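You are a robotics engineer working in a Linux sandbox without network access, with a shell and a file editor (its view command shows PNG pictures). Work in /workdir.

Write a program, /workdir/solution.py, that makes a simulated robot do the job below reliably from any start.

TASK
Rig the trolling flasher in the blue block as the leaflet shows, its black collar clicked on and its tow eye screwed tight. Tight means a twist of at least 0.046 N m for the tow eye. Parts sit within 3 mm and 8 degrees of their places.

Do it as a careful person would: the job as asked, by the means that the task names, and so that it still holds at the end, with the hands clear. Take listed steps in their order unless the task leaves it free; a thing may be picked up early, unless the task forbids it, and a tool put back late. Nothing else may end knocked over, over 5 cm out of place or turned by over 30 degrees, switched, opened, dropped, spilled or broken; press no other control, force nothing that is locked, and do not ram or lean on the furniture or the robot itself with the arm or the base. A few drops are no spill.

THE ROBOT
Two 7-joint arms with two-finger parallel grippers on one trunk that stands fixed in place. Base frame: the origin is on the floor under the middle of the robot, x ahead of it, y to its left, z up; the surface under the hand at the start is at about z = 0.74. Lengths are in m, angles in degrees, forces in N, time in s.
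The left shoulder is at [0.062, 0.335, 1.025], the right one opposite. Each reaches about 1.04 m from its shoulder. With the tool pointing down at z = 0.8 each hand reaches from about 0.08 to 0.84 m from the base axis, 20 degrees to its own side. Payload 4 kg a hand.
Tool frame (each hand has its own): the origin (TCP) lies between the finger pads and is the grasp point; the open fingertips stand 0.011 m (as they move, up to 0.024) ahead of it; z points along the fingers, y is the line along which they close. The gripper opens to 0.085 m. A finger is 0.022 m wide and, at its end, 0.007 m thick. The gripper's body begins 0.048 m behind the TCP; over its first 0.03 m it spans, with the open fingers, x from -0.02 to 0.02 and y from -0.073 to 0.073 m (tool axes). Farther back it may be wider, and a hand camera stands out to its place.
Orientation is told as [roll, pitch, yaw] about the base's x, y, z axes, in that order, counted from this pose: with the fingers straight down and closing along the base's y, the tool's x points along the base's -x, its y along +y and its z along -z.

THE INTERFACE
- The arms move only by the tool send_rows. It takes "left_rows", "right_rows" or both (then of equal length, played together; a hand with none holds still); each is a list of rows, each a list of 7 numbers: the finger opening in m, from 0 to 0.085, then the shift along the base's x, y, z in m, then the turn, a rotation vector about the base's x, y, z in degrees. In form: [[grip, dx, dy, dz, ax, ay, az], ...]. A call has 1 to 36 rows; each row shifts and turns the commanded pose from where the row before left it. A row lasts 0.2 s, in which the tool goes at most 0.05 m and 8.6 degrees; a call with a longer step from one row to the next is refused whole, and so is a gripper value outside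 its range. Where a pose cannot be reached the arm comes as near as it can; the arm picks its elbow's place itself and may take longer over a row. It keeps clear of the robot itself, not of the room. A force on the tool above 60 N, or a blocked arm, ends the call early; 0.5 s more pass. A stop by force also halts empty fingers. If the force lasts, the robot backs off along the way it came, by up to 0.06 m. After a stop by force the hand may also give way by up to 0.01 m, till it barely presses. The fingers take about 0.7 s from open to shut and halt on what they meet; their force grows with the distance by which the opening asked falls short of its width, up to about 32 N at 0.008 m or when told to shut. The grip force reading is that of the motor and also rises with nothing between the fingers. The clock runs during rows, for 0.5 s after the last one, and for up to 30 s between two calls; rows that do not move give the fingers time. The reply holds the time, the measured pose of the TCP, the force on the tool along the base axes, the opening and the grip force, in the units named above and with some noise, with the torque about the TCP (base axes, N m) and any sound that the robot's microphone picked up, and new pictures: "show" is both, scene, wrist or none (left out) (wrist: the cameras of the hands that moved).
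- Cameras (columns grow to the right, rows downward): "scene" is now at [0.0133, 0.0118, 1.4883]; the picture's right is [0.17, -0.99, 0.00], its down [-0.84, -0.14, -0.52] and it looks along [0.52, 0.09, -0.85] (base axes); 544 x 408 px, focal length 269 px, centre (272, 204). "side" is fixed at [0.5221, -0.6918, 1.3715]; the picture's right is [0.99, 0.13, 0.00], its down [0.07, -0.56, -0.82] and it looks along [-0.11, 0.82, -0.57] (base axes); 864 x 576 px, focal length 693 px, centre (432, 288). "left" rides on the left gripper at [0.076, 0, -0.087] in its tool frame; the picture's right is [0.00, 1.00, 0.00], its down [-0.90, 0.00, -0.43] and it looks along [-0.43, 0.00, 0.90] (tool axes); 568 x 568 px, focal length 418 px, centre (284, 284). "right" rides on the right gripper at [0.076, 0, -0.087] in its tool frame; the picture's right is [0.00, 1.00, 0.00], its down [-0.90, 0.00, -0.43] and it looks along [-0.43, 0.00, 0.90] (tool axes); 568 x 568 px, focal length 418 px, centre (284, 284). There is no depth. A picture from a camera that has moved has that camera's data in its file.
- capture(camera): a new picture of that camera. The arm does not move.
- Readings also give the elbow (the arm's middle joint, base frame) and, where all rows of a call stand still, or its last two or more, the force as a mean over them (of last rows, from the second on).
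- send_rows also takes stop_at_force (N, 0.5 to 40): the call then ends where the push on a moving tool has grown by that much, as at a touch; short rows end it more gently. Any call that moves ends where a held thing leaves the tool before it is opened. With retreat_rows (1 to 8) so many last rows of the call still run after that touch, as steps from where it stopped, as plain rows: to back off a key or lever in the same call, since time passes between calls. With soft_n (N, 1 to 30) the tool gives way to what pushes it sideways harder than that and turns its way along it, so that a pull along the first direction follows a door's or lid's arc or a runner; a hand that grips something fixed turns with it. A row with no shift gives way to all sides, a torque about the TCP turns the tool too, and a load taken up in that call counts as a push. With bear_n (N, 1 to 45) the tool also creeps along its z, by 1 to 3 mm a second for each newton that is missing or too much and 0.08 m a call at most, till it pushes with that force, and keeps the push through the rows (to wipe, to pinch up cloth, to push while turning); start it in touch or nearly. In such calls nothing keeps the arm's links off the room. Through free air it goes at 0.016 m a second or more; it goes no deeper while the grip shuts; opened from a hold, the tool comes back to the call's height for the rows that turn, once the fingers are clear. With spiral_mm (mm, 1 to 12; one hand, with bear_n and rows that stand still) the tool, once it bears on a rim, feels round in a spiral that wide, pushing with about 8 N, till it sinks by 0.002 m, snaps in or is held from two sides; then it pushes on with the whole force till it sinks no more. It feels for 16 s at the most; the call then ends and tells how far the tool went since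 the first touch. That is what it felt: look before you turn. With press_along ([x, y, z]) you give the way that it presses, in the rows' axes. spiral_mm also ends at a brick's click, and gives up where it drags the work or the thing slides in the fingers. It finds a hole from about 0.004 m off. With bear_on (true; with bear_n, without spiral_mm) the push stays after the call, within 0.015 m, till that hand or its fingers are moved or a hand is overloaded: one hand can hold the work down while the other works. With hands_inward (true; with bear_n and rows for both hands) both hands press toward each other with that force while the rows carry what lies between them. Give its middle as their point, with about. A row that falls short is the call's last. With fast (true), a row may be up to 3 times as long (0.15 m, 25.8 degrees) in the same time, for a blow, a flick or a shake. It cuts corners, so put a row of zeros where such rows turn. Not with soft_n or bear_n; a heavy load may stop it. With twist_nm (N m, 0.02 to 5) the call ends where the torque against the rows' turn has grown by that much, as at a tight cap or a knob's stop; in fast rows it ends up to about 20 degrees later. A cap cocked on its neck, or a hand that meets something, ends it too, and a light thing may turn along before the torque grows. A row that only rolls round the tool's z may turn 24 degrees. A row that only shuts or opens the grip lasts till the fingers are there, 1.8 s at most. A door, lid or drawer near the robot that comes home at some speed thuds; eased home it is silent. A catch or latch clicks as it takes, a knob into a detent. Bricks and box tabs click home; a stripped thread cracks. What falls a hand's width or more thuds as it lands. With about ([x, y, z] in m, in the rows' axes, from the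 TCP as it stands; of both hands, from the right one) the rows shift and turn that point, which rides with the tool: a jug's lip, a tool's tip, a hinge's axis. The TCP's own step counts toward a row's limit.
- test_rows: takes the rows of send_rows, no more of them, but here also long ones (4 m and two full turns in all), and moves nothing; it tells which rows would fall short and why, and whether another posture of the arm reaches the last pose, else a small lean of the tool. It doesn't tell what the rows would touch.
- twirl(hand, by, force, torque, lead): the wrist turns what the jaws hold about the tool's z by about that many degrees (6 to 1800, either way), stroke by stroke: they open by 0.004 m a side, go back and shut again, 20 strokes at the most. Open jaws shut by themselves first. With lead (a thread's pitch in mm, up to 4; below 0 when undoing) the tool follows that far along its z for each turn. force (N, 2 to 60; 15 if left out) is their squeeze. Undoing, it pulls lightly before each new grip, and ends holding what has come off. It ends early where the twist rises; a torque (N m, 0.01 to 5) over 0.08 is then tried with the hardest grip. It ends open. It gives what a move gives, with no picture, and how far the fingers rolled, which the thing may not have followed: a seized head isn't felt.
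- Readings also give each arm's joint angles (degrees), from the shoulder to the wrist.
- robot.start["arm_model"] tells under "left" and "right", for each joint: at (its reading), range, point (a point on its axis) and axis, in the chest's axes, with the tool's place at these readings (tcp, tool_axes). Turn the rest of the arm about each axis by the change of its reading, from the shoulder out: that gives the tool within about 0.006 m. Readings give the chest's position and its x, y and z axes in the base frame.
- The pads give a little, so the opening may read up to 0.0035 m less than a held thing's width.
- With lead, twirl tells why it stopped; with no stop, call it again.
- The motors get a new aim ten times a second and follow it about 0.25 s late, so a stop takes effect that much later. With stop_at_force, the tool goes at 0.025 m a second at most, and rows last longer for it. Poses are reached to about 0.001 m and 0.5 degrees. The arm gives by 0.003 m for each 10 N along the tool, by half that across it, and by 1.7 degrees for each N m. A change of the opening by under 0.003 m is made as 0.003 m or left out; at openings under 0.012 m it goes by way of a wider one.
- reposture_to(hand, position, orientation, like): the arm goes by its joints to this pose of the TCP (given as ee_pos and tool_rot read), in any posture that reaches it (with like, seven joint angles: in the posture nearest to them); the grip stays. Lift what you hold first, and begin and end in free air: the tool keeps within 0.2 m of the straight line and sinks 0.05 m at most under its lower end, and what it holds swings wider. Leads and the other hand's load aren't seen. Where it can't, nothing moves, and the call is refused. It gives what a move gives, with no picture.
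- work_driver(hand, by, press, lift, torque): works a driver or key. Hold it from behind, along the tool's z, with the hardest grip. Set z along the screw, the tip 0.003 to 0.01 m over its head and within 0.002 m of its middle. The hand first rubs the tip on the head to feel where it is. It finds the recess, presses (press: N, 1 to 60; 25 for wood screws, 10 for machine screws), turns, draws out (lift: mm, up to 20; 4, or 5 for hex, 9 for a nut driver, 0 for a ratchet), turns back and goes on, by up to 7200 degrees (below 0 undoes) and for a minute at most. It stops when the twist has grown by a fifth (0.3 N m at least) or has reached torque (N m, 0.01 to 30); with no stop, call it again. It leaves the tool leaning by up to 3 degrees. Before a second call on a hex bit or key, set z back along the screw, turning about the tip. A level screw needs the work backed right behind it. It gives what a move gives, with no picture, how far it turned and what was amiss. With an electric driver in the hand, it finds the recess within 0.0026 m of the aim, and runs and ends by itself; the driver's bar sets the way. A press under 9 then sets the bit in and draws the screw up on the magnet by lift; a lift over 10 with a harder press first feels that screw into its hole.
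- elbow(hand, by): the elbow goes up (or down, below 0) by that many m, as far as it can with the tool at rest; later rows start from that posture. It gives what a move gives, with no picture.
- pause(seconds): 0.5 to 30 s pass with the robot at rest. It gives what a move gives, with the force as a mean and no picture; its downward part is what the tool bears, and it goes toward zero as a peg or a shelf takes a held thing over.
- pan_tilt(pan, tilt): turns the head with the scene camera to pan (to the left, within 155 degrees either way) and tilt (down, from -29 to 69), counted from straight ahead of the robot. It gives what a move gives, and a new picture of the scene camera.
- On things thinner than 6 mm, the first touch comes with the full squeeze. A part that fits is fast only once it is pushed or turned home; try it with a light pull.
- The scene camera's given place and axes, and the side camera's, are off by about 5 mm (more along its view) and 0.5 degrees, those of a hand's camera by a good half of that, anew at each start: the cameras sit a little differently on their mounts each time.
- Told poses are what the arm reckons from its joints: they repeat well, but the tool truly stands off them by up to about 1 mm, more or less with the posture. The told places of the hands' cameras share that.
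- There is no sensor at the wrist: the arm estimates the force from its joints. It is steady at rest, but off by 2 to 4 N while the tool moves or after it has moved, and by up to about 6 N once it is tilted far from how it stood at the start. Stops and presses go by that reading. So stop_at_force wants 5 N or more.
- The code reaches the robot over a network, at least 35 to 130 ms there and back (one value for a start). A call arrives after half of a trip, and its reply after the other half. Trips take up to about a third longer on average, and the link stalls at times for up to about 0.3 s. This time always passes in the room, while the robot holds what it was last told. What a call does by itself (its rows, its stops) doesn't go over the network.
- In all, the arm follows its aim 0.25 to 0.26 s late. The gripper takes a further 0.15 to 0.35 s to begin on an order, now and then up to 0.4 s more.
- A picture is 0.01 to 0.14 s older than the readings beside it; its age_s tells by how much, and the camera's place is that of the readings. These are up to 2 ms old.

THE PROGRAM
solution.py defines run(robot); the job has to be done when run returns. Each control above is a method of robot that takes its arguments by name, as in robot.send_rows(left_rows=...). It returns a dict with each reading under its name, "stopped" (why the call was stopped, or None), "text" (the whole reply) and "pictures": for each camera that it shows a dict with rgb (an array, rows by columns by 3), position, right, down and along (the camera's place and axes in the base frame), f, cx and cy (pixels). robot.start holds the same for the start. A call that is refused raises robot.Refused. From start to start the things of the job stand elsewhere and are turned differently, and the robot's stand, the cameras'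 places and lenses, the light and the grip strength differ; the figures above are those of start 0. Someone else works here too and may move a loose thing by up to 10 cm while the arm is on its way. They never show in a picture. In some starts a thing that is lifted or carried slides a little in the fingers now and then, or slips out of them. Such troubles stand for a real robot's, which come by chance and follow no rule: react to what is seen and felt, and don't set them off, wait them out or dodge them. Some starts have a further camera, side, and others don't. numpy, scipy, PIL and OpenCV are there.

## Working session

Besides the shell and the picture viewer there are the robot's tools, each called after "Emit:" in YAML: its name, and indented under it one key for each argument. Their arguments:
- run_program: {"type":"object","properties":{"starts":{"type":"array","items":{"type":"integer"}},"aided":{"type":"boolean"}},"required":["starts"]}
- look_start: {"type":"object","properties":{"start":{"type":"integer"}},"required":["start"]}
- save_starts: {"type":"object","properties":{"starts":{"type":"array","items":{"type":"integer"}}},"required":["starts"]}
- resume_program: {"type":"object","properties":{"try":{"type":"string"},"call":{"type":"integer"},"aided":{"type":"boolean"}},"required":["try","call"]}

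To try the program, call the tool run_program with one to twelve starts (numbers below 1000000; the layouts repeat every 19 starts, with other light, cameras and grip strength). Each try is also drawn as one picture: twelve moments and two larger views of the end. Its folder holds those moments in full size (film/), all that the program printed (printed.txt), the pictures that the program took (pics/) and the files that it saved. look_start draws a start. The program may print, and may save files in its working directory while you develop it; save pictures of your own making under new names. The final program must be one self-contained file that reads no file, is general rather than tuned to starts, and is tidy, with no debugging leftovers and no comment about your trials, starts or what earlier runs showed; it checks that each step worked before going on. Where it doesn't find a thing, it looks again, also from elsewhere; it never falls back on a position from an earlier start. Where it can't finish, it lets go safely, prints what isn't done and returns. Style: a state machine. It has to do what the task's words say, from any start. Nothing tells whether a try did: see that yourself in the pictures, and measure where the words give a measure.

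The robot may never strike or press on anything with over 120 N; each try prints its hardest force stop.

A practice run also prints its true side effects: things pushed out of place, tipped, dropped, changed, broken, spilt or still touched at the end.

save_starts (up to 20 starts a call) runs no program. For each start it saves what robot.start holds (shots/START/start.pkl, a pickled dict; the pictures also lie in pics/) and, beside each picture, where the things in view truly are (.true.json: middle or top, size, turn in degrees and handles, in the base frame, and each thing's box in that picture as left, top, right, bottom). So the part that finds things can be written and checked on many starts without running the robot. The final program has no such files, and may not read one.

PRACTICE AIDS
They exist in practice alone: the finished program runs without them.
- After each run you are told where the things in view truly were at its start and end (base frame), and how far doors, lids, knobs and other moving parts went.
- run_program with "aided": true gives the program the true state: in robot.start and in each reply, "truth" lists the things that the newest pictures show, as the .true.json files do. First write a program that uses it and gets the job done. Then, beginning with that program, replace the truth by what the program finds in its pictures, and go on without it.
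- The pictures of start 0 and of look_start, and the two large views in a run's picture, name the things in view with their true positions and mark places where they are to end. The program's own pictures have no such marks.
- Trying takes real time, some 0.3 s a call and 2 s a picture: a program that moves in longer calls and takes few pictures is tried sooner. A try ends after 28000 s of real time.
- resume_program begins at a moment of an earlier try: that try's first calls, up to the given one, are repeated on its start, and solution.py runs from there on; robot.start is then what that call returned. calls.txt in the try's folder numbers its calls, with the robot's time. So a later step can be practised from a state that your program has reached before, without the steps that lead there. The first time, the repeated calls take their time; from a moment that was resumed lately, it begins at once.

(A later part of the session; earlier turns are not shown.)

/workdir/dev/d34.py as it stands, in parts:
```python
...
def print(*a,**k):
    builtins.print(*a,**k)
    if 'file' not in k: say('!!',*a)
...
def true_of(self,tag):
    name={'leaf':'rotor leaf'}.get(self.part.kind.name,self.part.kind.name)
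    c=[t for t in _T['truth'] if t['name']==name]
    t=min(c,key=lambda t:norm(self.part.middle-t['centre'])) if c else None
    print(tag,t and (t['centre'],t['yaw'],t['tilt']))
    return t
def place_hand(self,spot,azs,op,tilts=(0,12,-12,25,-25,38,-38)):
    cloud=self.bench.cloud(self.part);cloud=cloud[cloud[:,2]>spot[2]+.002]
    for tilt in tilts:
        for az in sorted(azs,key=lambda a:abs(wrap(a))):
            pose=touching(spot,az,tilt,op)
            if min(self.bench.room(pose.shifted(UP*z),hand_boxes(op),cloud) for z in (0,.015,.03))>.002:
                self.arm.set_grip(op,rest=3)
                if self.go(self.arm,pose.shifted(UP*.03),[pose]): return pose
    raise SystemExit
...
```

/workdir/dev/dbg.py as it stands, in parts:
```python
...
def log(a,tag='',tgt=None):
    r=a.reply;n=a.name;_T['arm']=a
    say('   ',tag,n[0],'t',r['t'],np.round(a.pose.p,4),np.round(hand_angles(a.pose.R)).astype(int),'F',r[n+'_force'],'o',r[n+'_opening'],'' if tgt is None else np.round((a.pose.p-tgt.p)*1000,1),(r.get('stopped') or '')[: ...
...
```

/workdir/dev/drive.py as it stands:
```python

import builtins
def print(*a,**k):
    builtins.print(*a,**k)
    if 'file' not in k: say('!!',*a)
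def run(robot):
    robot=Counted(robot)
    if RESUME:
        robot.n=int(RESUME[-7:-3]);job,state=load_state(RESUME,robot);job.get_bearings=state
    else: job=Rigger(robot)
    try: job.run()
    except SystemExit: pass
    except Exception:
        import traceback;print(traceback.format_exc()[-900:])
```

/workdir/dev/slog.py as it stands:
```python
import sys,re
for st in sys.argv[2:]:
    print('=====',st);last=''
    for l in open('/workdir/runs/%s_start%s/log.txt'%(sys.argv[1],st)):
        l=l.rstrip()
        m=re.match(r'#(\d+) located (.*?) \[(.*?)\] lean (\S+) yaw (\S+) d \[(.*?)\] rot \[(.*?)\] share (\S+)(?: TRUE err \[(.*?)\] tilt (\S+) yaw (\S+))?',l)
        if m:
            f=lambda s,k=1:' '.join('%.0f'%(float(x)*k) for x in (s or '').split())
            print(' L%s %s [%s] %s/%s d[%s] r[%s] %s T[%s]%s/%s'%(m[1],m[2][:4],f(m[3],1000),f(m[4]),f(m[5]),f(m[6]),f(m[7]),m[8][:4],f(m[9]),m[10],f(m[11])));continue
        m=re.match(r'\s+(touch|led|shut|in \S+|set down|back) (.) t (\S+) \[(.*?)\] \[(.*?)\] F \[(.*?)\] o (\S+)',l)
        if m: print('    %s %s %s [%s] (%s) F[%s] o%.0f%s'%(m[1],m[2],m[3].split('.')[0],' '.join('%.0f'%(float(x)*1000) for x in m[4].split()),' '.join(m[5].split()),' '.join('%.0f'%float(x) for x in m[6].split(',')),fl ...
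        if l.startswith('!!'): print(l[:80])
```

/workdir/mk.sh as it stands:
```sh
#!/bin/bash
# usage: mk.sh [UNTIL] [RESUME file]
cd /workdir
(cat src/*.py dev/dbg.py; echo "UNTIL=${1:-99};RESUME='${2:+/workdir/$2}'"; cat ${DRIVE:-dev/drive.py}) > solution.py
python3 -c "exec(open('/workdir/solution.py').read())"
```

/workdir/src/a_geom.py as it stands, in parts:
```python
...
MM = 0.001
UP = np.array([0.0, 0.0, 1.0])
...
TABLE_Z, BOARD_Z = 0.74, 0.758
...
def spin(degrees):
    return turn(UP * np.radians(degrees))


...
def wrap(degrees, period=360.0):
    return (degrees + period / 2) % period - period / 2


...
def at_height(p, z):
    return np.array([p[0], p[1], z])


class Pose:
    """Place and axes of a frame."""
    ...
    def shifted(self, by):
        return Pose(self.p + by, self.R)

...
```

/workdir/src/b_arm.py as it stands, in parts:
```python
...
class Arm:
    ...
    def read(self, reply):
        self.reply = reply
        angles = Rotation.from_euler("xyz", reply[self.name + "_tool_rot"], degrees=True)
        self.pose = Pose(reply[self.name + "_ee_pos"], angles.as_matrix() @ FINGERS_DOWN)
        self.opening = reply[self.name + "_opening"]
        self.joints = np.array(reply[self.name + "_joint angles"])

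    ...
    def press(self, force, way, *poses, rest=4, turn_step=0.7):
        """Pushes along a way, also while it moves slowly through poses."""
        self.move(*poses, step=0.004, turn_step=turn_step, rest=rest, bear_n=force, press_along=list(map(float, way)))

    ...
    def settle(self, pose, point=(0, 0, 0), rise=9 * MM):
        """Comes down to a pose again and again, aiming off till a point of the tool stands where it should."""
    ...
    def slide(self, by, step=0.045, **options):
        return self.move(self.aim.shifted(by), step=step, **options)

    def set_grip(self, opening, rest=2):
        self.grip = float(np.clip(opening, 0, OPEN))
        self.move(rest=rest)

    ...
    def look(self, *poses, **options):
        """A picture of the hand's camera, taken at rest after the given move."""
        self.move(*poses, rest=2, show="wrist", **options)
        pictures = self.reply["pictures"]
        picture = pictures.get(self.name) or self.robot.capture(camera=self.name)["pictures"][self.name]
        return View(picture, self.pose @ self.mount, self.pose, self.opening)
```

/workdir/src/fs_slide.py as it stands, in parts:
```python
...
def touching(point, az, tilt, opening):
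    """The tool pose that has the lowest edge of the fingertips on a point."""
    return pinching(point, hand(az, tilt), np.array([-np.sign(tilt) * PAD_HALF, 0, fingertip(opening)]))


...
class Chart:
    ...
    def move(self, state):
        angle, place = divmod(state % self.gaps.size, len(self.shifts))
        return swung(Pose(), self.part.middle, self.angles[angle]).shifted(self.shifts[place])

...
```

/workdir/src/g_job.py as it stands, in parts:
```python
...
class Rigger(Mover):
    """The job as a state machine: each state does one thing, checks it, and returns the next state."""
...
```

```bash
cd /workdir; python3 dev/slog.py 037 208; grep -c . runs/037_start208/log.txt; grep "board moved\|kept leaf\|survey" runs/037_start208/log.txt | cut -c1-200 | tail -20
```

```text
===== 208
    touch r 234 [330 -48 781] (-39 0) F[-1 -2 0] o35
    led r 240 [330 -48 782] (10 0) F[-0 -0 3] o35
    led r 245 [329 -48 782] (60 0) F[0 -1 3] o35
    led r 250 [330 -48 782] (104 0) F[0 -2 3] o35
 L064 leaf [357 -36 759] 90/-63 d[-1 -1 0] r[160 83 -0] 0.83 T[-1 -0 0]90/-63
    touch r 339 [330 -49 781] (27 0) F[0 -0 1] o35
    led r 346 [330 -49 782] (80 0) F[1 -0 2] o35
    led r 349 [330 -50 782] (104 0) F[2 -1 4] o35
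 L084 leaf [346 -27 760] 90/-31 d[16 -7 2] r[-0 0 -31] 0.88 T[0 0 0]90/-30
    touch r 422 [331 -52 781] (59 0) F[0 -1 1] o34
    led r 428 [331 -52 782] (114 0) F[1 -0 4] o35
 L104 leaf [336 -23 760] 90/-12 d[10 -0 2] r[-0 0 -22] 0.88 T[-0 0 0]90/-12
    touch r 510 [330 -52 783] (0 0) F[1 -1 1] o0
    led r 516 [371 -100 783] (0 0) F[-1 2 8] o0
    led r 520 [370 -152 783] (0 0) F[0 2 9] o0
    led r 523 [369 -203 783] (0 0) F[2 1 6] o0
    led r 527 [380 -253 783] (0 0) F[0 3 8] o0
 L106 leaf [386 -224 760] 90/-12 d[-1 -1 2] r[0 -0 0] 0.88 T[0 1 0]90/-12
    touch r 569 [375 -251 785] (-30 -12) F[2 -1 1] o0
    led r 573 [375 -288 784] (-30 -12) F[1 3 7] o0
 L108 leaf [386 -262 759] 90/-12 d[0 2 1] r[0 0 0] 0.87 T[1 0 -0]90/-12
    touch r 611 [383 -260 785] (-60 -12) F[-0 -1 2] o0
    led r 615 [382 -304 784] (-60 -12) F[0 3 7] o0
 L110 leaf [384 -309 763] 72/-11 d[-2 -0 1] r[0 3 1] 0.82 T[-0 -0 1]72/-12
    shut r 645 [379 -341 770] (-101 12) F[-0 -2 -0] o30
    in 3.9 r 668 [511 -277 809] (-89 -59) F[2 1 2] o30
!! Step 1: the leaf does not come to lie as it should.
!! EXPERIMENT leaf fell back t 715.2
137
#066 kept leaf hood [ 0.3116 -0.2711  0.7723] lean 0.0 yaw -3.2  share 0.874 TRUE err [-0.4 -0.1  0.3] tilt 0 yaw 89.0
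#067 kept leaf carrier [0.5408 0.2268 0.7862] lean 0.0 yaw 62.7  share 0.798 TRUE err [-1.2 -0.2  0.2] tilt 0 yaw -117.0
#078 kept leaf [ 0.5096 -0.2142  0.8325] lean 0.0 yaw -0.3  share 0.787 TRUE err [-1.4  0.8 -1.5] tilt 1 yaw 0.0
#079 kept leaf [ 0.5101 -0.1251  0.8344] lean 0.0 yaw -1.9  share 0.753 TRUE err [-0.9 -0.1  0.4] tilt 1 yaw 0.0
#080 kept leaf [ 0.5093 -0.1708  0.8344] lean 0.0 yaw -0.1  share 0.719 TRUE err [-1.7 -0.8  0.4] tilt 1 yaw 0.0
#083 kept leaf [ 0.3299 -0.0193  0.758 ] lean 90.0 yaw 0.1  share 0.385 TRUE err [-1.   3.7 -1. ] tilt 90 yaw -30.0
== ck 153 survey 0 leaf t 432.7
#086 kept leaf hood [ 0.3116 -0.2711  0.7723] lean 0.0 yaw -3.2  share 0.867 TRUE err [-0.4 -0.1  0.3] tilt 0 yaw 89.0
#087 kept leaf carrier [0.5408 0.2268 0.7862] lean 0.0 yaw 62.7  share 0.778 TRUE err [-1.2 -0.2  0.2] tilt 0 yaw -117.0
#098 kept leaf [ 0.5096 -0.2142  0.8325] lean 0.0 yaw -0.3  share 0.721 TRUE err [-1.4  0.8 -1.5] tilt 1 yaw 0.0
#099 kept leaf [ 0.5101 -0.1251  0.8344] lean 0.0 yaw -1.9  share 0.719 TRUE err [-0.9 -0.1  0.4] tilt 1 yaw 0.0
#100 kept leaf [ 0.5093 -0.1708  0.8344] lean 0.0 yaw -0.1  share 0.696 TRUE err [-1.7 -0.8  0.4] tilt 1 yaw 0.0
#103 kept leaf [ 0.3259 -0.023   0.758 ] lean 90.0 yaw 10.1  share 0.862 TRUE err [ 1.2  0.5 -1. ] tilt 90 yaw -12.0
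== ck 237 survey 0 leaf t 675.4
#112 kept leaf hood [ 0.3116 -0.2711  0.7723] lean 0.0 yaw -3.2  share 0.866 TRUE err [-0.4 -0.1  0.3] tilt 0 yaw 89.0
#113 kept leaf carrier [0.5408 0.2268 0.7862] lean 0.0 yaw 62.7  share 0.804 TRUE err [-1.2 -0.2  0.2] tilt 0 yaw -117.0
#124 kept leaf [ 0.5096 -0.2142  0.8325] lean 0.0 yaw -0.3  share 0.684 TRUE err [-1.4  0.8 -1.5] tilt 1 yaw 0.0
#125 kept leaf [ 0.5101 -0.1251  0.8344] lean 0.0 yaw -1.9  share 0.743 TRUE err [-0.9 -0.1  0.4] tilt 1 yaw 0.0
#126 kept leaf [ 0.5093 -0.1708  0.8344] lean 0.0 yaw -0.1  share 0.738 TRUE err [-1.7 -0.8  0.4] tilt 1 yaw 0.0
#129 kept leaf [ 0.5102 -0.2607  0.8341] lean 0.3 yaw 0.9  share 0.718 TRUE err [ 0.2 -0.6  0.1] tilt 1 yaw 0.0
```

```bash
cd /workdir; grep "touch\|led" runs/037_start208/log.txt | cut -c1-130; ls -d runs/033* runs/036*; cat dev/d33.py | sed -n 14,80p; for d in runs/033*; do echo $d; grep -v "^#\|^==" $d/log.txt | cut -c1-130 | tail -32; done
```

```text
    touch r t 234.8 [ 0.3301 -0.0475  0.781 ] [-39   0] F [-0.8, -1.5, 0.3] o 0.0348 [0.3 0.3 0. ] stopped in row 10 (right hand):
    led r t 240.8 [ 0.3297 -0.0479  0.7822] [10  0] F [-0.4, -0.5, 2.9] o 0.0352 [-0.1 -0.1  1.2]  
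    led r t 245.6 [ 0.329  -0.0477  0.7821] [60  0] F [0.4, -1.3, 3.4] o 0.0352 [-0.8  0.1 -0.1]  
    led r t 250.0 [ 0.3301 -0.0484  0.7822] [104   0] F [0.2, -2.0, 3.2] o 0.0352 [ 0.3 -0.6  0.1]  
    touch r t 339.9 [ 0.3302 -0.0492  0.7811] [27  0] F [0.2, -0.5, 0.9] o 0.0348 [0.2 0.1 0.1] stopped in row 11 (right hand): th
    led r t 346.5 [ 0.3299 -0.049   0.7823] [80  0] F [0.7, -0.2, 2.1] o 0.0348 [-0.1  0.3  1.2]  
    led r t 349.1 [ 0.33   -0.0498  0.7821] [104   0] F [1.5, -1.3, 3.9] o 0.0348 [ 0.  -0.5 -0.2]  
    touch r t 422.1 [ 0.3314 -0.0523  0.7812] [59  0] F [0.2, -0.8, 0.8] o 0.0345 [0.2 0.2 0.2] stopped in row 11 (right hand): th
    led r t 428.6 [ 0.3307 -0.0524  0.782 ] [114   0] F [0.7, -0.4, 3.5] o 0.0348 [-0.5  0.1  0.9]  
    touch r t 510.4 [ 0.33   -0.0521  0.783 ] [0 0] F [0.8, -1.3, 0.9] o 0.0 [ 0.3  0.6 -0.5] stopped in row 11 (right hand): the 
    led r t 516.2 [ 0.3707 -0.1005  0.7829] [0 0] F [-0.7, 1.9, 7.5] o 0.0 [0.9 2.2 0.1]  
    led r t 520.0 [ 0.3698 -0.1524  0.7828] [0 0] F [0.3, 1.8, 8.8] o 0.0 [-0.1  0.3 -0.1]  
    led r t 523.6 [ 0.3694 -0.2032  0.7829] [0 0] F [1.7, 1.4, 6.2] o 0.0 [-0.6 -0.5  0.1]  
    led r t 527.5 [ 0.3805 -0.253   0.7827] [0 0] F [0.4, 2.7, 7.8] o 0.0 [ 0.4 -0.3 -0.2]  
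    touch r t 569.1 [ 0.3747 -0.2507  0.7848] [-30 -12] F [1.7, -1.3, 0.9] o 0.0 [ 0.3 -0.2 -0.5] stopped in row 11 (right hand): 
    led r t 573.5 [ 0.375  -0.2884  0.7842] [-30 -12] F [0.7, 2.8, 6.6] o 0.0 [ 0.5  2.1 -0.3]  
    touch r t 611.1 [ 0.3833 -0.2599  0.7848] [-60 -12] F [-0.4, -1.2, 1.6] o 0.0 [0.9 0.1 0.4] stopped in row 9 (right hand): the
    led r t 615.9 [ 0.3823 -0.3041  0.7843] [-60 -12] F [0.0, 2.8, 7.1] o 0.0 [-0.2  1.4 -0.2]  
runs/033_start209
runs/033_start210
runs/033_start211
runs/036_start203
        import traceback;print(traceback.format_exc()[-900:])


def now(self): return max(a.reply['t'] for a in self.arms)
def true_of(self,tag):
    name={'leaf':'rotor leaf'}.get(self.part.kind.name,self.part.kind.name)
    c=[t for t in _T['truth'] if t['name']==name]
    t=min(c,key=lambda t:norm(self.part.middle-t['centre'])) if c else None
    say('!!',tag,t and (t['centre'],t['yaw'],t['tilt']))
    return t
def next_part(self):
    if not hasattr(self,'k'):
        self.k=0;self.seed=int(abs(self.bench.board.p[0])*1e6)%4;self.shaft=Thing(KINDS['shaft'],self.block.pose)
    if self.troubles>3 or now(self)>520: return None
    due=sorted([t for t in self.bench.loose if t.shape is LEAF],key=lambda t:(t.perched,-self.from_block(t.middle)))
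    self.part=due[0]
    return self.approach
def place(self): return self.set_down
_approach=Rigger.approach
def approach(self):
    self.handlings=0
    return self.trial if self.part.flat else _approach(self)
TRIALS=[('lift',1.5,4,0),('lift',3,4,0),('lift',.5,4,0),('cage',-2,3,0),('lift',1.5,10,0),('lift',2,4,20),('cage',0.5,5,0),('lift',5,8,0),('cage',-4,8,0),('lift',1,2,0)]
def trial(self):
    if self.k>=len(TRIALS) or now(self)>520: return None
    mode,delta,F,tilt=TRIALS[self.k];self.k+=1
    part,arm=self.part,self.arm
    def goal(op):
        az=min(azimuth(part.pose.axis)+np.array([0,180]),key=lambda a:abs(wrap(a-10)))
        return touching(at_height(part.middle,BOARD_Z),az,tilt,op)
    if not self.inspect(arm,goal(.04),part.middle): raise Trouble('no look')
    true_of(self,'BEFORE %s delta %s F %s tilt %s'%(mode,delta,F,tilt))
    op=.031-delta*MM;pose=goal(op+.008)
    arm.set_grip(op+.008,rest=3);arm.move(pose.shifted(UP*.03))
    arm.settle(pose.shifted(UP*.008));arm.slide(-UP*.014,step=.0012,stop_at_force=6);log(arm,'touch',pose)
    arm.press(F,-UP);log(arm,'pressed',pose)
    arm.grip=op;arm.press(F,-UP,rest=6);log(arm,'shut',pose);say('!! grip force',arm.reply[arm.name+'_finger_force'])
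    if mode=='cage':
        az=hand_angles(arm.aim.R)[0];a=-50*np.sign(wrap(az-10));d=.025*heading(az+a+90)*np.sign(heading(az+a+90)@(self.bench.board.p-part.middle))
        arm.press(F,-UP,swung(arm.aim,part.middle,a),rest=0,turn_step=2.5);log(arm,'led',pose)
        arm.press(F,-UP,arm.aim.shifted(d),rest=0);log(arm,'led',pose)
        say('!! commanded',a,np.round(d,3));part.pose=swung(part.pose,part.middle,a).shifted(d)
        arm.slide(UP*.002,step=.001);arm.set_grip(op+.008,rest=4)
        v=arm.look(arm.aim.shifted(UP*.03),step=.005);true_of(self,'AFTER')
        return self.trial
    down=arm.aim
    arm.slide(UP*.006,step=.001);v=arm.look(arm.aim.shifted(UP*.025),step=.005);log(arm,'shut',pose);say('!! grip force',arm.reply[arm.name+'_finger_force'])
    keep(v,'lift%d'%self.k);t=true_of(self,'LIFTED')
    if t and t['centre'][2]>.77:
        up=arm.aim;arm.move(Pose(up.p+UP*.06,hand(hand_angles(up.R)[0]+30,tilt+45)));keep(arm.look(),'swung%d'%self.k);true_of(self,'SWUNG')
        arm.look(up);true_of(self,'BACK')
        arm.move(down.shifted(UP*.003),step=.005)
    arm.set_grip(.045,rest=4);arm.slide(UP*.02,step=.01)
    return self.trial
Rigger.place=place;Rigger.next_part=next_part;Rigger.approach=approach;Rigger.trial=trial;Rigger.is_due=lambda s,t:t.shape is LEAF
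runs/033_start209
    shut r t 321.5 [ 0.4689 -0.0971  0.7818] [11  0] F [0.9, 0.1, 4.8] o 0.0308 [0.5 0.1 1.3]  
!! grip force 0.1
    led r t 326.1 [ 0.4683 -0.0967  0.7822] [-39   0] F [-0.7, 1.4, 5.7] o 0.0312 [-0.1  0.5  1.7]  
    led r t 328.0 [ 0.4846 -0.079   0.782 ] [-39   0] F [-1.0, -1.8, 4.6] o 0.0312 [16.2 18.2  1.5]  
!! commanded -50.0 [0.016 0.019 0.   ]
!! AFTER ([0.484, -0.077, 0.759], -116.0, 90)
!! BEFORE lift delta 5 F 8 tilt 0 ([0.484, -0.077, 0.759], -116.0, 90)
    touch r t 352.6 [ 0.4839 -0.0769  0.7813] [-27   0] F [-1.3, -0.1, 1.2] o 0.0336 [0.6 0.2 0.3] stopped in row 11 (right hand):
    pressed r t 354.0 [ 0.4842 -0.0765  0.7813] [-27   0] F [-1.7, -1.1, 8.9] o 0.034 [0.9 0.6 0.3]  
    [STOP 149] stopped in row 2 (right hand): the force on the tool passed its limit at 60 N (the readings are from after the stop
    shut r t 355.4 [ 0.4847 -0.076   0.7839] [-27   0] F [-1.3, -0.3, -0.6] o 0.0164 [1.4 1.1 2.9] stopped in row 2 (right hand): 
!! grip force 0.0
    shut r t 359.6 [ 0.4849 -0.0764  0.8152] [-27   0] F [-1.6, -1.5, -1.1] o 0.0256 [ 1.6  0.7 34.2]  stops so far: 1, the hardes
!! grip force 0.0
!! LIFTED ([0.485, -0.076, 0.759], -116.0, 90)
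!! BEFORE cage delta -4 F 8 tilt 0 ([0.485, -0.076, 0.759], -116.0, 90)
    touch r t 381.4 [ 0.4839 -0.0768  0.7807] [-26   0] F [0.8, -1.5, 2.2] o 0.0428 [-0.   0.1  0.8] stopped in row 10 (right hand
    pressed r t 382.7 [ 0.4842 -0.0763  0.7806] [-26   0] F [0.0, -2.1, 8.9] o 0.0432 [0.3 0.6 0.7]  stops so far: 1, the hardest 
    shut r t 384.7 [ 0.4843 -0.0763  0.7815] [-26   0] F [0.2, -2.0, 7.9] o 0.0352 [0.4 0.6 1.6]  stops so far: 1, the hardest at 
!! grip force 0.9
    led r t 389.2 [ 0.4844 -0.0759  0.7815] [24  0] F [0.0, -0.2, 5.5] o 0.0352 [0.5 1.  1.6]  stops so far: 1, the hardest at 60 
    led r t 391.2 [ 0.4759 -0.0548  0.7814] [24  0] F [1.2, -3.8, 7.2] o 0.0352 [-8.  22.1  1.5]  stops so far: 1, the hardest at 
!! commanded 50.0 [-0.01   0.023  0.   ]
!! AFTER ([0.474, -0.058, 0.759], -78.0, 90)
!! BEFORE lift delta 1 F 2 tilt 0 ([0.474, -0.058, 0.759], -78.0, 90)
    touch r t 418.5 [ 0.4729 -0.0587  0.7811] [12  0] F [-0.3, -0.3, 1.6] o 0.0384 [-0.1  0.   0.5] stopped in row 9 (right hand):
    pressed r t 419.8 [ 0.473  -0.0586  0.781 ] [12  0] F [-0.2, -0.2, 3.3] o 0.0384 [-0.   0.1  0.4]  stops so far: 1, the hardes
    shut r t 422.0 [ 0.473  -0.0587  0.7818] [12  0] F [-0.6, 0.3, 1.0] o 0.0304 [-0.   0.   1.2]  stops so far: 1, the hardest at
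!! grip force 0.5
    shut r t 426.1 [ 0.4733 -0.0587  0.8127] [12  0] F [0.1, -1.3, 1.3] o 0.0304 [ 0.3  0.  32.1]  stops so far: 1, the hardest at
!! grip force 0.1
!! LIFTED ([0.474, -0.058, 0.759], -78.0, 90)
runs/033_start210
    pressed r t 335.4 [0.3955 0.122  0.7806] [45  0] F [-0.3, -1.6, 5.3] o 0.0383 [0.4 0.3 0.1]  
    shut r t 337.6 [0.3959 0.1219 0.7811] [45  0] F [-1.0, 1.2, 4.8] o 0.0304 [0.8 0.2 0.6]  
!! grip force 0.4
    led r t 342.1 [0.3949 0.1217 0.7822] [-5  0] F [-2.4, 2.7, 3.2] o 0.0304 [-0.2  0.   1.7]  
    led r t 344.1 [0.3933 0.0972 0.7823] [-5  0] F [0.6, 3.4, 4.2] o 0.0304 [ -1.8 -24.5   1.8]  
!! commanded -50.0 [-0.002 -0.025 -0.   ]
!! AFTER ([0.391, 0.107, 0.759], -81.0, 90)
!! BEFORE lift delta 5 F 8 tilt 0 ([0.391, 0.107, 0.759], -81.0, 90)
    touch r t 369.8 [0.3896 0.107  0.7811] [9 0] F [0.9, 0.2, 2.6] o 0.0345 [-0.1 -0.3  0.1] stopped in row 10 (right hand): the f
    pressed r t 371.1 [0.3895 0.1076 0.781 ] [9 0] F [-1.8, -0.5, 8.8] o 0.0345 [-0.2  0.3 -0. ]  
    shut r t 373.3 [0.3902 0.1082 0.7826] [9 0] F [-2.8, -2.3, 8.7] o 0.0267 [0.5 0.9 1.6]  
!! grip force 0.5
    shut r t 377.4 [0.3902 0.1065 0.8091] [9 0] F [-1.9, 0.4, -0.8] o 0.0264 [ 0.5 -0.8 28.1]  
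!! grip force 0.0
!! LIFTED ([0.39, 0.107, 0.759], -81.0, 90)
!! BEFORE cage delta -4 F 8 tilt 0 ([0.39, 0.107, 0.759], -81.0, 90)
    touch r t 401.7 [0.3894 0.1075 0.7801] [9 0] F [-2.6, -0.4, 0.7] o 0.0432 [0.  0.6 0.2] stopped in row 9 (right hand): the for
    pressed r t 403.1 [0.3892 0.1083 0.7797] [9 0] F [-3.6, -0.6, 8.0] o 0.0435 [-0.2  1.4 -0.2]  
    shut r t 405.2 [0.3895 0.1091 0.7808] [9 0] F [-2.2, -1.1, 7.2] o 0.0357 [0.1 2.2 0.9]  
!! grip force 0.5
    led r t 409.8 [0.3882 0.1087 0.7809] [59  0] F [0.2, 0.6, 6.9] o 0.0357 [-1.2  1.8  1. ]  
    led r t 411.8 [0.4074 0.0965 0.7809] [59  0] F [-4.6, 1.2, 10.9] o 0.036 [ 18.  -10.4   1. ]  
!! commanded 50.0 [ 0.021 -0.013 -0.   ]
!! AFTER ([0.406, 0.095, 0.759], -45.0, 90)
!! BEFORE lift delta 1 F 2 tilt 0 ([0.406, 0.095, 0.759], -45.0, 90)
    touch r t 441.1 [0.4056 0.0942 0.7806] [46  0] F [0.7, 0.2, 1.9] o 0.0377 [0.7 0.1 0. ] stopped in row 10 (right hand): the fo
    pressed r t 442.5 [0.4058 0.0944 0.7806] [46  0] F [0.6, -0.2, 2.9] o 0.0377 [0.9 0.3 0. ]  
    shut r t 444.4 [0.4057 0.0946 0.7813] [46  0] F [0.2, 0.9, 2.0] o 0.0296 [0.8 0.5 0.7]  
!! grip force 0.3
    shut r t 448.6 [0.4052 0.0942 0.8124] [46  0] F [0.2, 0.2, -0.9] o 0.0296 [ 0.3  0.1 31.8]  
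!! grip force 0.1
!! LIFTED ([0.406, 0.094, 0.759], -45.0, 90)
runs/033_start211
    shut r t 353.6 [0.3932 0.1597 0.7818] [53  0] F [0.4, 0.7, 4.8] o 0.0305 [0.6 0.6 1.3]  
!! grip force 0.1
    [STOP 141] stopped in row 12 (right hand): the force on the tool passed its limit at 60 N (the readings are from after the sto
    led r t 356.6 [0.394  0.1603 0.783 ] [27  0] F [-0.1, 1.5, 0.3] o 0.03 [1.4 1.2 2.5] stopped in row 12 (right hand): the forc 
    led r t 358.6 [0.3948 0.1381 0.7823] [27  1] F [-0.6, 2.7, 4.8] o 0.0305 [  2.2 -21.    1.8]  stops so far: 1, the hardest at 
!! commanded -50.0 [ 0.001 -0.025 -0.   ]
!! AFTER ([0.391, 0.138, 0.759], -58.0, 90)
!! BEFORE lift delta 5 F 8 tilt 0 ([0.391, 0.138, 0.759], -58.0, 90)
    touch r t 387.9 [0.3906 0.1391 0.7817] [32  0] F [-0.3, 1.2, 0.7] o 0.0343 [-0.1  0.9  0.7] stopped in row 11 (right hand): th
    pressed r t 389.3 [0.3906 0.1391 0.7816] [32  0] F [-1.8, -0.6, 8.5] o 0.0343 [-0.1  0.9  0.6]  stops so far: 1, the hardest a
    shut r t 391.5 [0.3914 0.1397 0.783 ] [32  0] F [-1.7, 0.5, 8.6] o 0.0248 [0.7 1.5 2. ]  stops so far: 1, the hardest at 60 N
!! grip force 0.8
    shut r t 395.7 [0.3909 0.1385 0.8091] [33  0] F [-0.5, 1.0, -2.2] o 0.0248 [ 0.2  0.3 28.1]  stops so far: 1, the hardest at 6
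!! grip force 0.0
!! LIFTED ([0.39, 0.138, 0.759], -58.0, 90)
!! BEFORE cage delta -4 F 8 tilt 0 ([0.39, 0.138, 0.759], -58.0, 90)
    touch r t 418.9 [0.3898 0.1381 0.7805] [32  0] F [0.0, 1.4, 1.1] o 0.0435 [-0.   0.1  0.6] stopped in row 7 (right hand): the 
    pressed r t 420.3 [0.3895 0.1386 0.7803] [32  0] F [-1.2, 0.2, 7.1] o 0.0435 [-0.3  0.6  0.4]  stops so far: 1, the hardest at
    shut r t 422.5 [0.3899 0.1394 0.7817] [32  0] F [-1.4, -0.2, 7.1] o 0.0348 [0.1 1.4 1.8]  stops so far: 1, the hardest at 60 N
!! grip force 0.1
    led r t 427.1 [0.3914 0.1409 0.7816] [-18   0] F [-2.4, -0.7, 8.7] o 0.0351 [1.6 2.9 1.7]  stops so far: 1, the hardest at 60 
    led r t 429.1 [0.385  0.1185 0.7817] [-18   0] F [0.6, 4.4, 7.9] o 0.0351 [ -4.8 -19.5   1.8]  stops so far: 1, the hardest at
!! commanded -50.0 [-0.008 -0.024 -0.   ]
!! AFTER ([0.384, 0.118, 0.759], -83.0, 90)
!! BEFORE lift delta 1 F 2 tilt 0 ([0.384, 0.118, 0.759], -83.0, 90)
    touch r t 456.8 [0.3833 0.1186 0.7811] [7 0] F [0.0, -0.1, 1.9] o 0.0383 [-0.  -0.2  0.5] stopped in row 10 (right hand): the 
    pressed r t 458.2 [0.3834 0.1183 0.781 ] [7 0] F [0.2, 1.2, 2.9] o 0.0389 [ 0.1 -0.5  0.4]  stops so far: 1, the hardest at 60
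    shut r t 460.4 [0.3836 0.118  0.7818] [7 0] F [-0.1, 0.5, 1.0] o 0.0297 [ 0.3 -0.8  1.2]  stops so far: 1, the hardest at 60 N
!! grip force 0.4
    shut r t 464.6 [0.383  0.1189 0.8131] [7 0] F [-0.8, 0.0, -0.3] o 0.0297 [-0.3  0.1 32.5]  stops so far: 1, the hardest at 60 
!! grip force 0.0
!! LIFTED ([0.384, 0.118, 0.759], -83.0, 90)
```

```bash
cd /workdir; python3 - <<'EOF'
s=open('dev/d34.py').read()
s=s[:s.index('def place_hand')]
s+='''
TRIALS=[(8,.0345,90,2.5),(8,.0345,-90,2.5),(12,.0345,90,2.5),(12,.0345,-90,2.5),(8,.037,90,2.5),(8,.037,-90,2.5),(5,.0345,90,2.5),(8,.0345,-90,1.2),(8,.033,90,2.5),(3,.0345,-90,2.5)]
def trial(self):
    part,arm=self.part,self.arm
    arm.look();t=true_of(self,'START')
    for F,op,ang,ts in TRIALS:
        axis=t['yaw']+90;c=at_height(np.array(t['centre']),BOARD_Z)
        az=min(axis+np.array([0,180]),key=lambda a:abs(wrap(a+ang/2-10)))
        pose=touching(c,az,0,op);arm.set_grip(op,rest=3);arm.move(pose.shifted(UP*.03))
        arm.settle(pose.shifted(UP*.008));arm.slide(-UP*.022,step=.0012,stop_at_force=6);log(arm,'touch',pose)
        arm.press(F,-UP);log(arm,'pressed',pose)
        for k in range(3):
            arm.press(F,-UP,Pose(at_height(pose.p,arm.aim.p[2]),spin(ang*(k+1)/3)@pose.R),rest=0,turn_step=ts);log(arm,'led',pose)
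        arm.slide(UP*.012,step=.0015);arm.look(arm.aim.shifted(UP*.02),step=.005)
        y=t['yaw'];t=true_of(self,'AFTER');print('RESULT',F,op,ang,ts,'lag',np.sign(ang)*wrap(y+ang-t['yaw']),np.round((np.array(t['centre'])-c)/MM))
    return None
Rigger.slide_part=trial
'''
open('dev/d39.py','w').write(s)
EOF
DRIVE=dev/d39.py ./mk.sh 99 runs/032_start208/ck_0076.st
```

```text
(no output)
```

Emit:
resume_program:
  try: "032_start208"
  call: 76
  aided: true

```text
start 208: the program ran to its end; ended at 495 s after 120 calls; force stops 2, the hardest at 60 N; side effects: none; picture: runs/038_start208/film.png
truly, at the start (base frame, m): green rig bead middle [0.294, 0.319, 0.763], turned 123.0 degrees; star bush middle [0.348, 0.219, 0.767], turned 19.0 degrees; disc star middle [0.49, 0.35, 0.779], turned -90.0 degrees; red rig bead middle [0.388, 0.353, 0.763], turned -158.0 degrees; leaf carrier middle [0.542, 0.227, 0.775], turned -117.0 degrees; core tube middle [0.525, -0.065, 0.783], turned -90.0 degrees; rotor leaf middle [0.511, -0.125, 0.804], turned 0.0 degrees; rotor leaf middle [0.511, -0.17, 0.804], turned 0.0 degrees; rotor leaf middle [0.511, -0.215, 0.804], turned 0.0 degrees; rotor leaf middle [0.511, -0.26, 0.804], turned 0.0 degrees; leaf hood middle [0.312, -0.271, 0.767], turned 89.0 degrees; red rig bead middle [0.412, -0.063, 0.763], turned -78.0 degrees; nose cone middle [0.34, -0.16, 0.766], turned -90.0 degrees; green rig bead middle [0.471, -0.092, 0.763], turned -45.0 degrees; flasher shaft middle [0.4, 0.074, 0.772], turned 0.0 degrees; star collar middle [0.412, 0.3, 0.762], turned -96.0 degrees
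truly, at the end (base frame, m): keel weight middle [0.317, 0.431, 0.766], turned -28.0 degrees; green rig bead middle [0.294, 0.319, 0.763], turned 123.0 degrees; star bush middle [0.348, 0.219, 0.767], turned 19.0 degrees; disc star middle [0.49, 0.35, 0.779], turned -90.0 degrees; red rig bead middle [0.388, 0.353, 0.763], turned -158.0 degrees; leaf carrier middle [0.542, 0.227, 0.775], turned -117.0 degrees; core tube middle [0.525, -0.065, 0.783], turned -90.0 degrees; rotor leaf middle [0.511, -0.125, 0.804], turned 0.0 degrees; rotor leaf middle [0.511, -0.17, 0.804], turned 0.0 degrees; rotor leaf middle [0.511, -0.215, 0.804], turned 0.0 degrees; rotor leaf middle [0.311, -0.054, 0.759], turned 9.0 degrees; leaf hood middle [0.312, -0.271, 0.767], turned 89.0 degrees; red rig bead middle [0.412, -0.063, 0.763], turned -78.0 degrees; nose cone middle [0.34, -0.16, 0.766], turned -90.0 degrees; green rig bead middle [0.471, -0.092, 0.763], turned -45.0 degrees; flasher shaft middle [0.4, 0.074, 0.772], turned 0.0 degrees
START ([0.329, -0.048, 0.759], -129.0, 90)
AFTER ([0.328, -0.044, 0.759], -117.0, 90)
RESULT 8 0.0345 90 2.5 lag 78.0 [-1.  4.  1.]
AFTER ([0.327, -0.047, 0.759], 172.0, 90)
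RESULT 8 0.0345 -90 2.5 lag 19.0 [-1. -3.  1.]
AFTER ([0.329, -0.051, 0.759], -177.0, 90)
RESULT 12 0.0345 90 2.5 lag 79.0 [ 2. -4.  1.]
AFTER ([0.317, -0.054, 0.759], 121.0, 90)
RESULT 12 0.0345 -90 2.5 lag 28.0 [-12.  -3.   1.]
AFTER ([0.317, -0.058, 0.759], 139.0, 90)
RESULT 8 0.037 90 2.5 lag 72.0 [ 0. -4.  1.]
AFTER ([0.318, -0.059, 0.759], 93.0, 90)
RESULT 8 0.037 -90 2.5 lag 44.0 [ 1. -1.  1.]
AFTER ([0.317, -0.061, 0.759], 130.0, 90)
RESULT 5 0.0345 90 2.5 lag 53.0 [-1. -2.  1.]
AFTER ([0.316, -0.06, 0.759], 57.0, 90)
RESULT 8 0.0345 -90 1.2 lag 17.0 [-1.  1.  1.]
AFTER ([0.316, -0.06, 0.759], 74.0, 90)
RESULT 8 0.033 90 2.5 lag 73.0 [0. 0. 1.]
AFTER ([0.311, -0.054, 0.759], 9.0, 90)
RESULT 3 0.0345 -90 2.5 lag 25.0 [-5.  6.  1.]
```

```bash
cd /workdir; grep "touch\|led\|pressed\|STOP\|RESULT" runs/038_start208/log.txt | cut -c1-110; ls runs/038_start208/pics | head -30; grep -n "^LEAF\|def leaf_\|^RACK\|STANDS" -A6 src/c_shapes.py | head -80
```

```text
    touch r t 233.3 [ 0.3297 -0.048   0.781 ] [-39   0] F [-0.2, -1.8, 1.5] o 0.0348 [0.7 0.  0. ] stopped in 
    pressed r t 234.7 [ 0.3299 -0.0476  0.7809] [-39   0] F [-0.3, -2.4, 7.6] o 0.0352 [ 0.9  0.4 -0.1]  
    led r t 238.3 [ 0.329  -0.0477  0.7824] [-9  0] F [-0.6, -3.0, 13.0] o 0.0304 [0.  0.3 1.4]  
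    led r t 241.5 [ 0.3296 -0.0469  0.7821] [21  0] F [1.1, -0.7, 7.5] o 0.0348 [0.6 1.1 1.1]  
    led r t 244.5 [ 0.3292 -0.0484  0.782 ] [51  0] F [0.4, 0.6, 5.8] o 0.0348 [ 0.2 -0.4  1. ]  
!! RESULT 8 0.0345 90 2.5 lag 78.0 [-1.  4.  1.]
    touch r t 260.6 [ 0.3284 -0.044   0.7809] [-27   0] F [0.6, -1.3, 0.9] o 0.0345 [ 0.4  0.  -0.1] stopped i
    pressed r t 262.0 [ 0.3287 -0.0435  0.7808] [-27   0] F [0.5, -2.3, 7.8] o 0.0348 [ 0.7  0.5 -0.2]  
    led r t 265.2 [ 0.3272 -0.043   0.7809] [-57   0] F [1.7, -1.0, 13.2] o 0.0348 [-0.8  1.  -0.1]  
    led r t 268.4 [ 0.3281 -0.0454  0.781 ] [-87   0] F [1.6, -3.3, 9.8] o 0.0348 [ 0.1 -1.4  0. ]  
    led r t 271.6 [ 0.3283 -0.0441  0.7812] [-117    0] F [-0.4, -2.2, 8.6] o 0.0345 [ 0.3 -0.1  0.2]  
!! RESULT 8 0.0345 -90 2.5 lag 19.0 [-1. -3.  1.]
    touch r t 284.4 [ 0.3272 -0.0467  0.7811] [-98   0] F [0.8, -1.2, 0.5] o 0.0345 [0.2 0.3 0.1] stopped in r
    pressed r t 285.8 [ 0.3276 -0.0467  0.7809] [-98   0] F [-1.0, -3.0, 12.5] o 0.0348 [ 0.6  0.3 -0.1]  
    led r t 289.0 [ 0.3273 -0.0443  0.7813] [-68   0] F [-1.4, 0.7, 13.6] o 0.0352 [0.3 2.7 0.3]  
    led r t 292.2 [ 0.328  -0.0471  0.7817] [-38   0] F [-0.4, 0.0, 9.8] o 0.0348 [ 1.  -0.1  0.7]  
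    led r t 295.2 [ 0.3266 -0.0478  0.782 ] [-8  0] F [-0.4, -1.3, 11.9] o 0.0348 [-0.4 -0.8  1. ]  
!! RESULT 12 0.0345 90 2.5 lag 79.0 [ 2. -4.  1.]
    touch r t 312.2 [ 0.3292 -0.0506  0.7812] [93  0] F [1.2, -1.5, 0.3] o 0.0345 [0.2 0.4 0.2] stopped in row
    pressed r t 313.6 [ 0.3291 -0.0504  0.781 ] [93  0] F [-0.1, -2.7, 12.9] o 0.0352 [0.1 0.6 0. ]  
    [STOP 120] stopped in row 8 (right hand): the force on the tool passed its limit at 60 N (the readings are
    led r t 315.8 [ 0.3304 -0.0507  0.7813] [79  0] F [0.5, -0.6, -0.1] o 0.0345 [1.4 0.3 0.3] stopped in row 
    [STOP 121] stopped in row 9 (right hand): the force on the tool passed its limit at 60 N (the readings are
    led r t 318.0 [ 0.3314 -0.0481  0.7813] [63  0] F [0.5, -1.0, 0.1] o 0.0345 [2.4 2.9 0.3] stopped in row 9
    led r t 323.4 [ 0.3317 -0.0493  0.781 ] [3 0] F [1.4, -0.9, 13.0] o 0.0352 [2.7 1.7 0. ]  stops so far: 2,
!! RESULT 12 0.0345 -90 2.5 lag 28.0 [-12.  -3.   1.]
    touch r t 335.1 [ 0.317  -0.0534  0.7807] [31  0] F [1.0, -0.5, 0.2] o 0.0376 [ 0.   0.6 -0. ] stopped in 
    pressed r t 336.5 [ 0.3171 -0.0536  0.7807] [31  0] F [-0.2, -0.6, 8.5] o 0.0376 [ 0.1  0.4 -0. ]  stops s
    led r t 339.8 [ 0.318  -0.0526  0.7808] [61  0] F [-1.0, -0.2, 9.1] o 0.038 [1.  1.4 0.1]  stops so far: 2
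    led r t 343.0 [ 0.3167 -0.0539  0.7816] [91  0] F [0.2, -0.8, 8.0] o 0.038 [-0.3  0.1  0.9]  stops so far:
    led r t 346.2 [ 0.3157 -0.0543  0.7816] [121   0] F [1.4, -0.3, 10.0] o 0.0376 [-1.3 -0.3  0.9]  stops so 
!! RESULT 8 0.037 90 2.5 lag 72.0 [ 0. -4.  1.]
    touch r t 364.1 [ 0.3172 -0.0571  0.781 ] [49  0] F [0.1, -0.1, 0.9] o 0.0372 [0.2 0.9 0.3] stopped in row
    pressed r t 365.5 [ 0.3171 -0.0572  0.7808] [49  0] F [-1.2, -1.2, 7.6] o 0.0376 [0.1 0.8 0.1]  stops so f
    led r t 368.7 [ 0.3185 -0.0582  0.7811] [19  0] F [0.9, 0.0, 8.0] o 0.0376 [ 1.5 -0.2  0.4]  stops so far:
    led r t 371.9 [ 0.3159 -0.0583  0.7808] [-11   0] F [-0.2, -1.2, 9.2] o 0.0376 [-1.1 -0.3  0.1]  stops so 
    led r t 374.9 [ 0.3185 -0.0582  0.7819] [-41   0] F [1.2, -0.3, 10.4] o 0.0372 [ 1.5 -0.2  1.2]  stops so 
!! RESULT 8 0.037 -90 2.5 lag 44.0 [ 1. -1.  1.]
    touch r t 392.1 [ 0.3184 -0.0591  0.7813] [3 0] F [-1.4, -1.6, 1.7] o 0.0341 [ 0.4 -0.1  0.3] stopped in r
    pressed r t 393.5 [ 0.3184 -0.0589  0.7813] [3 0] F [-2.0, -2.2, 5.1] o 0.0341 [0.4 0.1 0.3]  stops so far
    led r t 396.7 [ 0.3196 -0.057   0.7813] [33  1] F [0.8, 0.5, 5.8] o 0.0345 [1.6 2.  0.3]  stops so far: 2,
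    led r t 399.8 [ 0.3179 -0.0604  0.7823] [63  0] F [0.9, -0.5, 4.7] o 0.0341 [-0.1 -1.4  1.3]  stops so far
    led r t 402.9 [ 0.3175 -0.0593  0.7821] [93  0] F [0.6, -1.9, 4.9] o 0.0341 [-0.5 -0.3  1.1]  stops so far
!! RESULT 5 0.0345 90 2.5 lag 53.0 [-1. -2.  1.]
    touch r t 418.6 [ 0.3172 -0.0614  0.7812] [40  0] F [0.4, -0.7, 0.4] o 0.0341 [ 0.2 -0.4  0.2] stopped in 
    pressed r t 420.0 [ 0.3171 -0.0614  0.7812] [40  0] F [-0.6, -2.1, 7.6] o 0.0341 [ 0.1 -0.4  0.2]  stops s
    led r t 425.8 [ 0.317  -0.0605  0.7813] [10  0] F [0.2, -1.8, 8.9] o 0.0341 [0.  0.5 0.3]  stops so far: 2
    led r t 431.4 [ 0.3174 -0.0608  0.7813] [-20   0] F [-0.7, -1.3, 8.7] o 0.0341 [0.4 0.2 0.3]  stops so far
    led r t 437.0 [ 0.3171 -0.0605  0.7813] [-50   0] F [-0.2, -0.9, 9.4] o 0.0341 [0.1 0.5 0.3]  stops so far
!! RESULT 8 0.0345 -90 1.2 lag 17.0 [-1.  1.  1.]
    touch r t 449.7 [ 0.3168 -0.0597  0.7813] [-33   0] F [0.0, -0.4, 1.3] o 0.0341 [0.8 0.3 0.2] stopped in r
    pressed r t 451.6 [ 0.3173 -0.0593  0.7815] [-33   0] F [1.1, -0.9, 3.3] o 0.0341 [1.3 0.7 0.4]  stops so 
    led r t 455.3 [ 0.3158 -0.0602  0.7826] [-3  0] F [0.3, -2.8, 12.4] o 0.0241 [-0.2 -0.2  1.5]  stops so fa
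    led r t 458.5 [ 0.3148 -0.061   0.7824] [27  0] F [-1.7, -1.3, 9.6] o 0.0331 [-1.2 -1.   1.3]  stops so fa
    led r t 461.7 [ 0.3164 -0.0595  0.7824] [57  0] F [1.6, -1.8, 6.6] o 0.0331 [0.4 0.5 1.3]  stops so far: 2
!! RESULT 8 0.033 90 2.5 lag 73.0 [0. 0. 1.]
    touch r t 479.6 [ 0.3161 -0.0596  0.7812] [-16   0] F [0.1, -0.8, 0.4] o 0.0328 [0.1 0.4 0.2] stopped in r
    pressed r t 481.0 [ 0.3162 -0.0594  0.7812] [-16   0] F [0.0, -0.7, 2.8] o 0.0331 [0.2 0.6 0.2]  stops so 
    led r t 484.2 [ 0.3162 -0.0593  0.7812] [-46   0] F [0.5, -1.3, 3.5] o 0.0331 [0.2 0.7 0.2]  stops so far:
    led r t 487.2 [ 0.3167 -0.0609  0.7812] [-76   0] F [0.6, -1.4, 4.4] o 0.0331 [ 0.7 -0.9  0.2]  stops so f
    led r t 490.4 [ 0.3143 -0.0596  0.7821] [-106    0] F [-0.3, -0.6, 2.6] o 0.0331 [-1.7  0.4  1.1]  stops s
!! RESULT 3 0.0345 -90 2.5 lag 25.0 [-5.  6.  1.]
099_right.json
099_right.png
100_right.json
100_right.png
114_right.json
114_right.png
127_right.json
127_right.png
140_right.json
140_right.png
154_right.json
154_right.png
165_right.json
165_right.png
179_right.json
179_right.png
193_right.json
193_right.png
207_right.json
207_right.png
219_right.json
219_right.png
233_right.json
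233_right.png
201:def leaf_half_width(out):
202-    return np.sqrt(59.4 ** 2 - out ** 2) - 43.9
203-
204-
205-def star_rim():
206-    out = np.linspace(-39.3, 39.3, 15)
207-    return np.concatenate([np.c_[star_half_width(out), out] @ spin(angle)[:2, :2].T for angle in (0, 90, 180, 270)])
--
210:def leaf_rim():
211-    z = np.linspace(0, 80, 17)
212-    half = leaf_half_width(z - 40)
213-    return np.r_[np.c_[half, z], np.c_[-half, z][-2:0:-1]]
214-
215-
216-ON_EDGE = turn([np.pi / 2, 0, 0])
--
236:LEAF = Shape(Sheet(leaf_rim(), Pose(R=ON_EDGE)))
237-TAB = Shape(Box((-5.7, -2, 0), (5.7, 2, 22)), Round([(5, 22), (5, 25)]))
238-SHAFT = Shape(*TAB.pieces, Rod(25, 223))
239-BLOCK = Shape(Box((-50, -35, 0), (50, 35, 22)))
240-EASEL = Pose(R=pitch(-68))
241:LEAFLET = Shape(Sheet([(0, -210), (60, -210), (60, 210), (0, 210)], EASEL))
242-BOARD = Shape(Box((-150, -380, -18), (150, 380, 0)))
243-
244-# What belongs to a thing and stays when it is taken, in that thing's frame.
245:STANDS = {
246-    LEAFLET: Shape(*[Sheet([(-3, y), (305, y), (305, y + 115), (-3, y + 115)], EASEL) for y in range(-230, 230, 115)]),
247-    BLOCK: Shape(*[Box((near, -24, 0), (near + 12, 24, 8), Pose(R=spin(90 * k)))
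248-                   for k, near in enumerate((50, 35, 50, 35))]),
249-    SHAFT: Shape(*[Box((top, -half, z - 6), (14, half, z + 6)) for top, half in ((2, 15), (-7, 5)) for z in (94, 164)]),
250-    STAR: Shape(Round([(14, -20), (14, 0)]), Round([(7, 0), (7, 8)])),
251-    LEAF: Shape(Box((-16, -22.5, -6), (16, 22.5, 0)), Box((-14, -4, 0), (14, 4, 16))),
```

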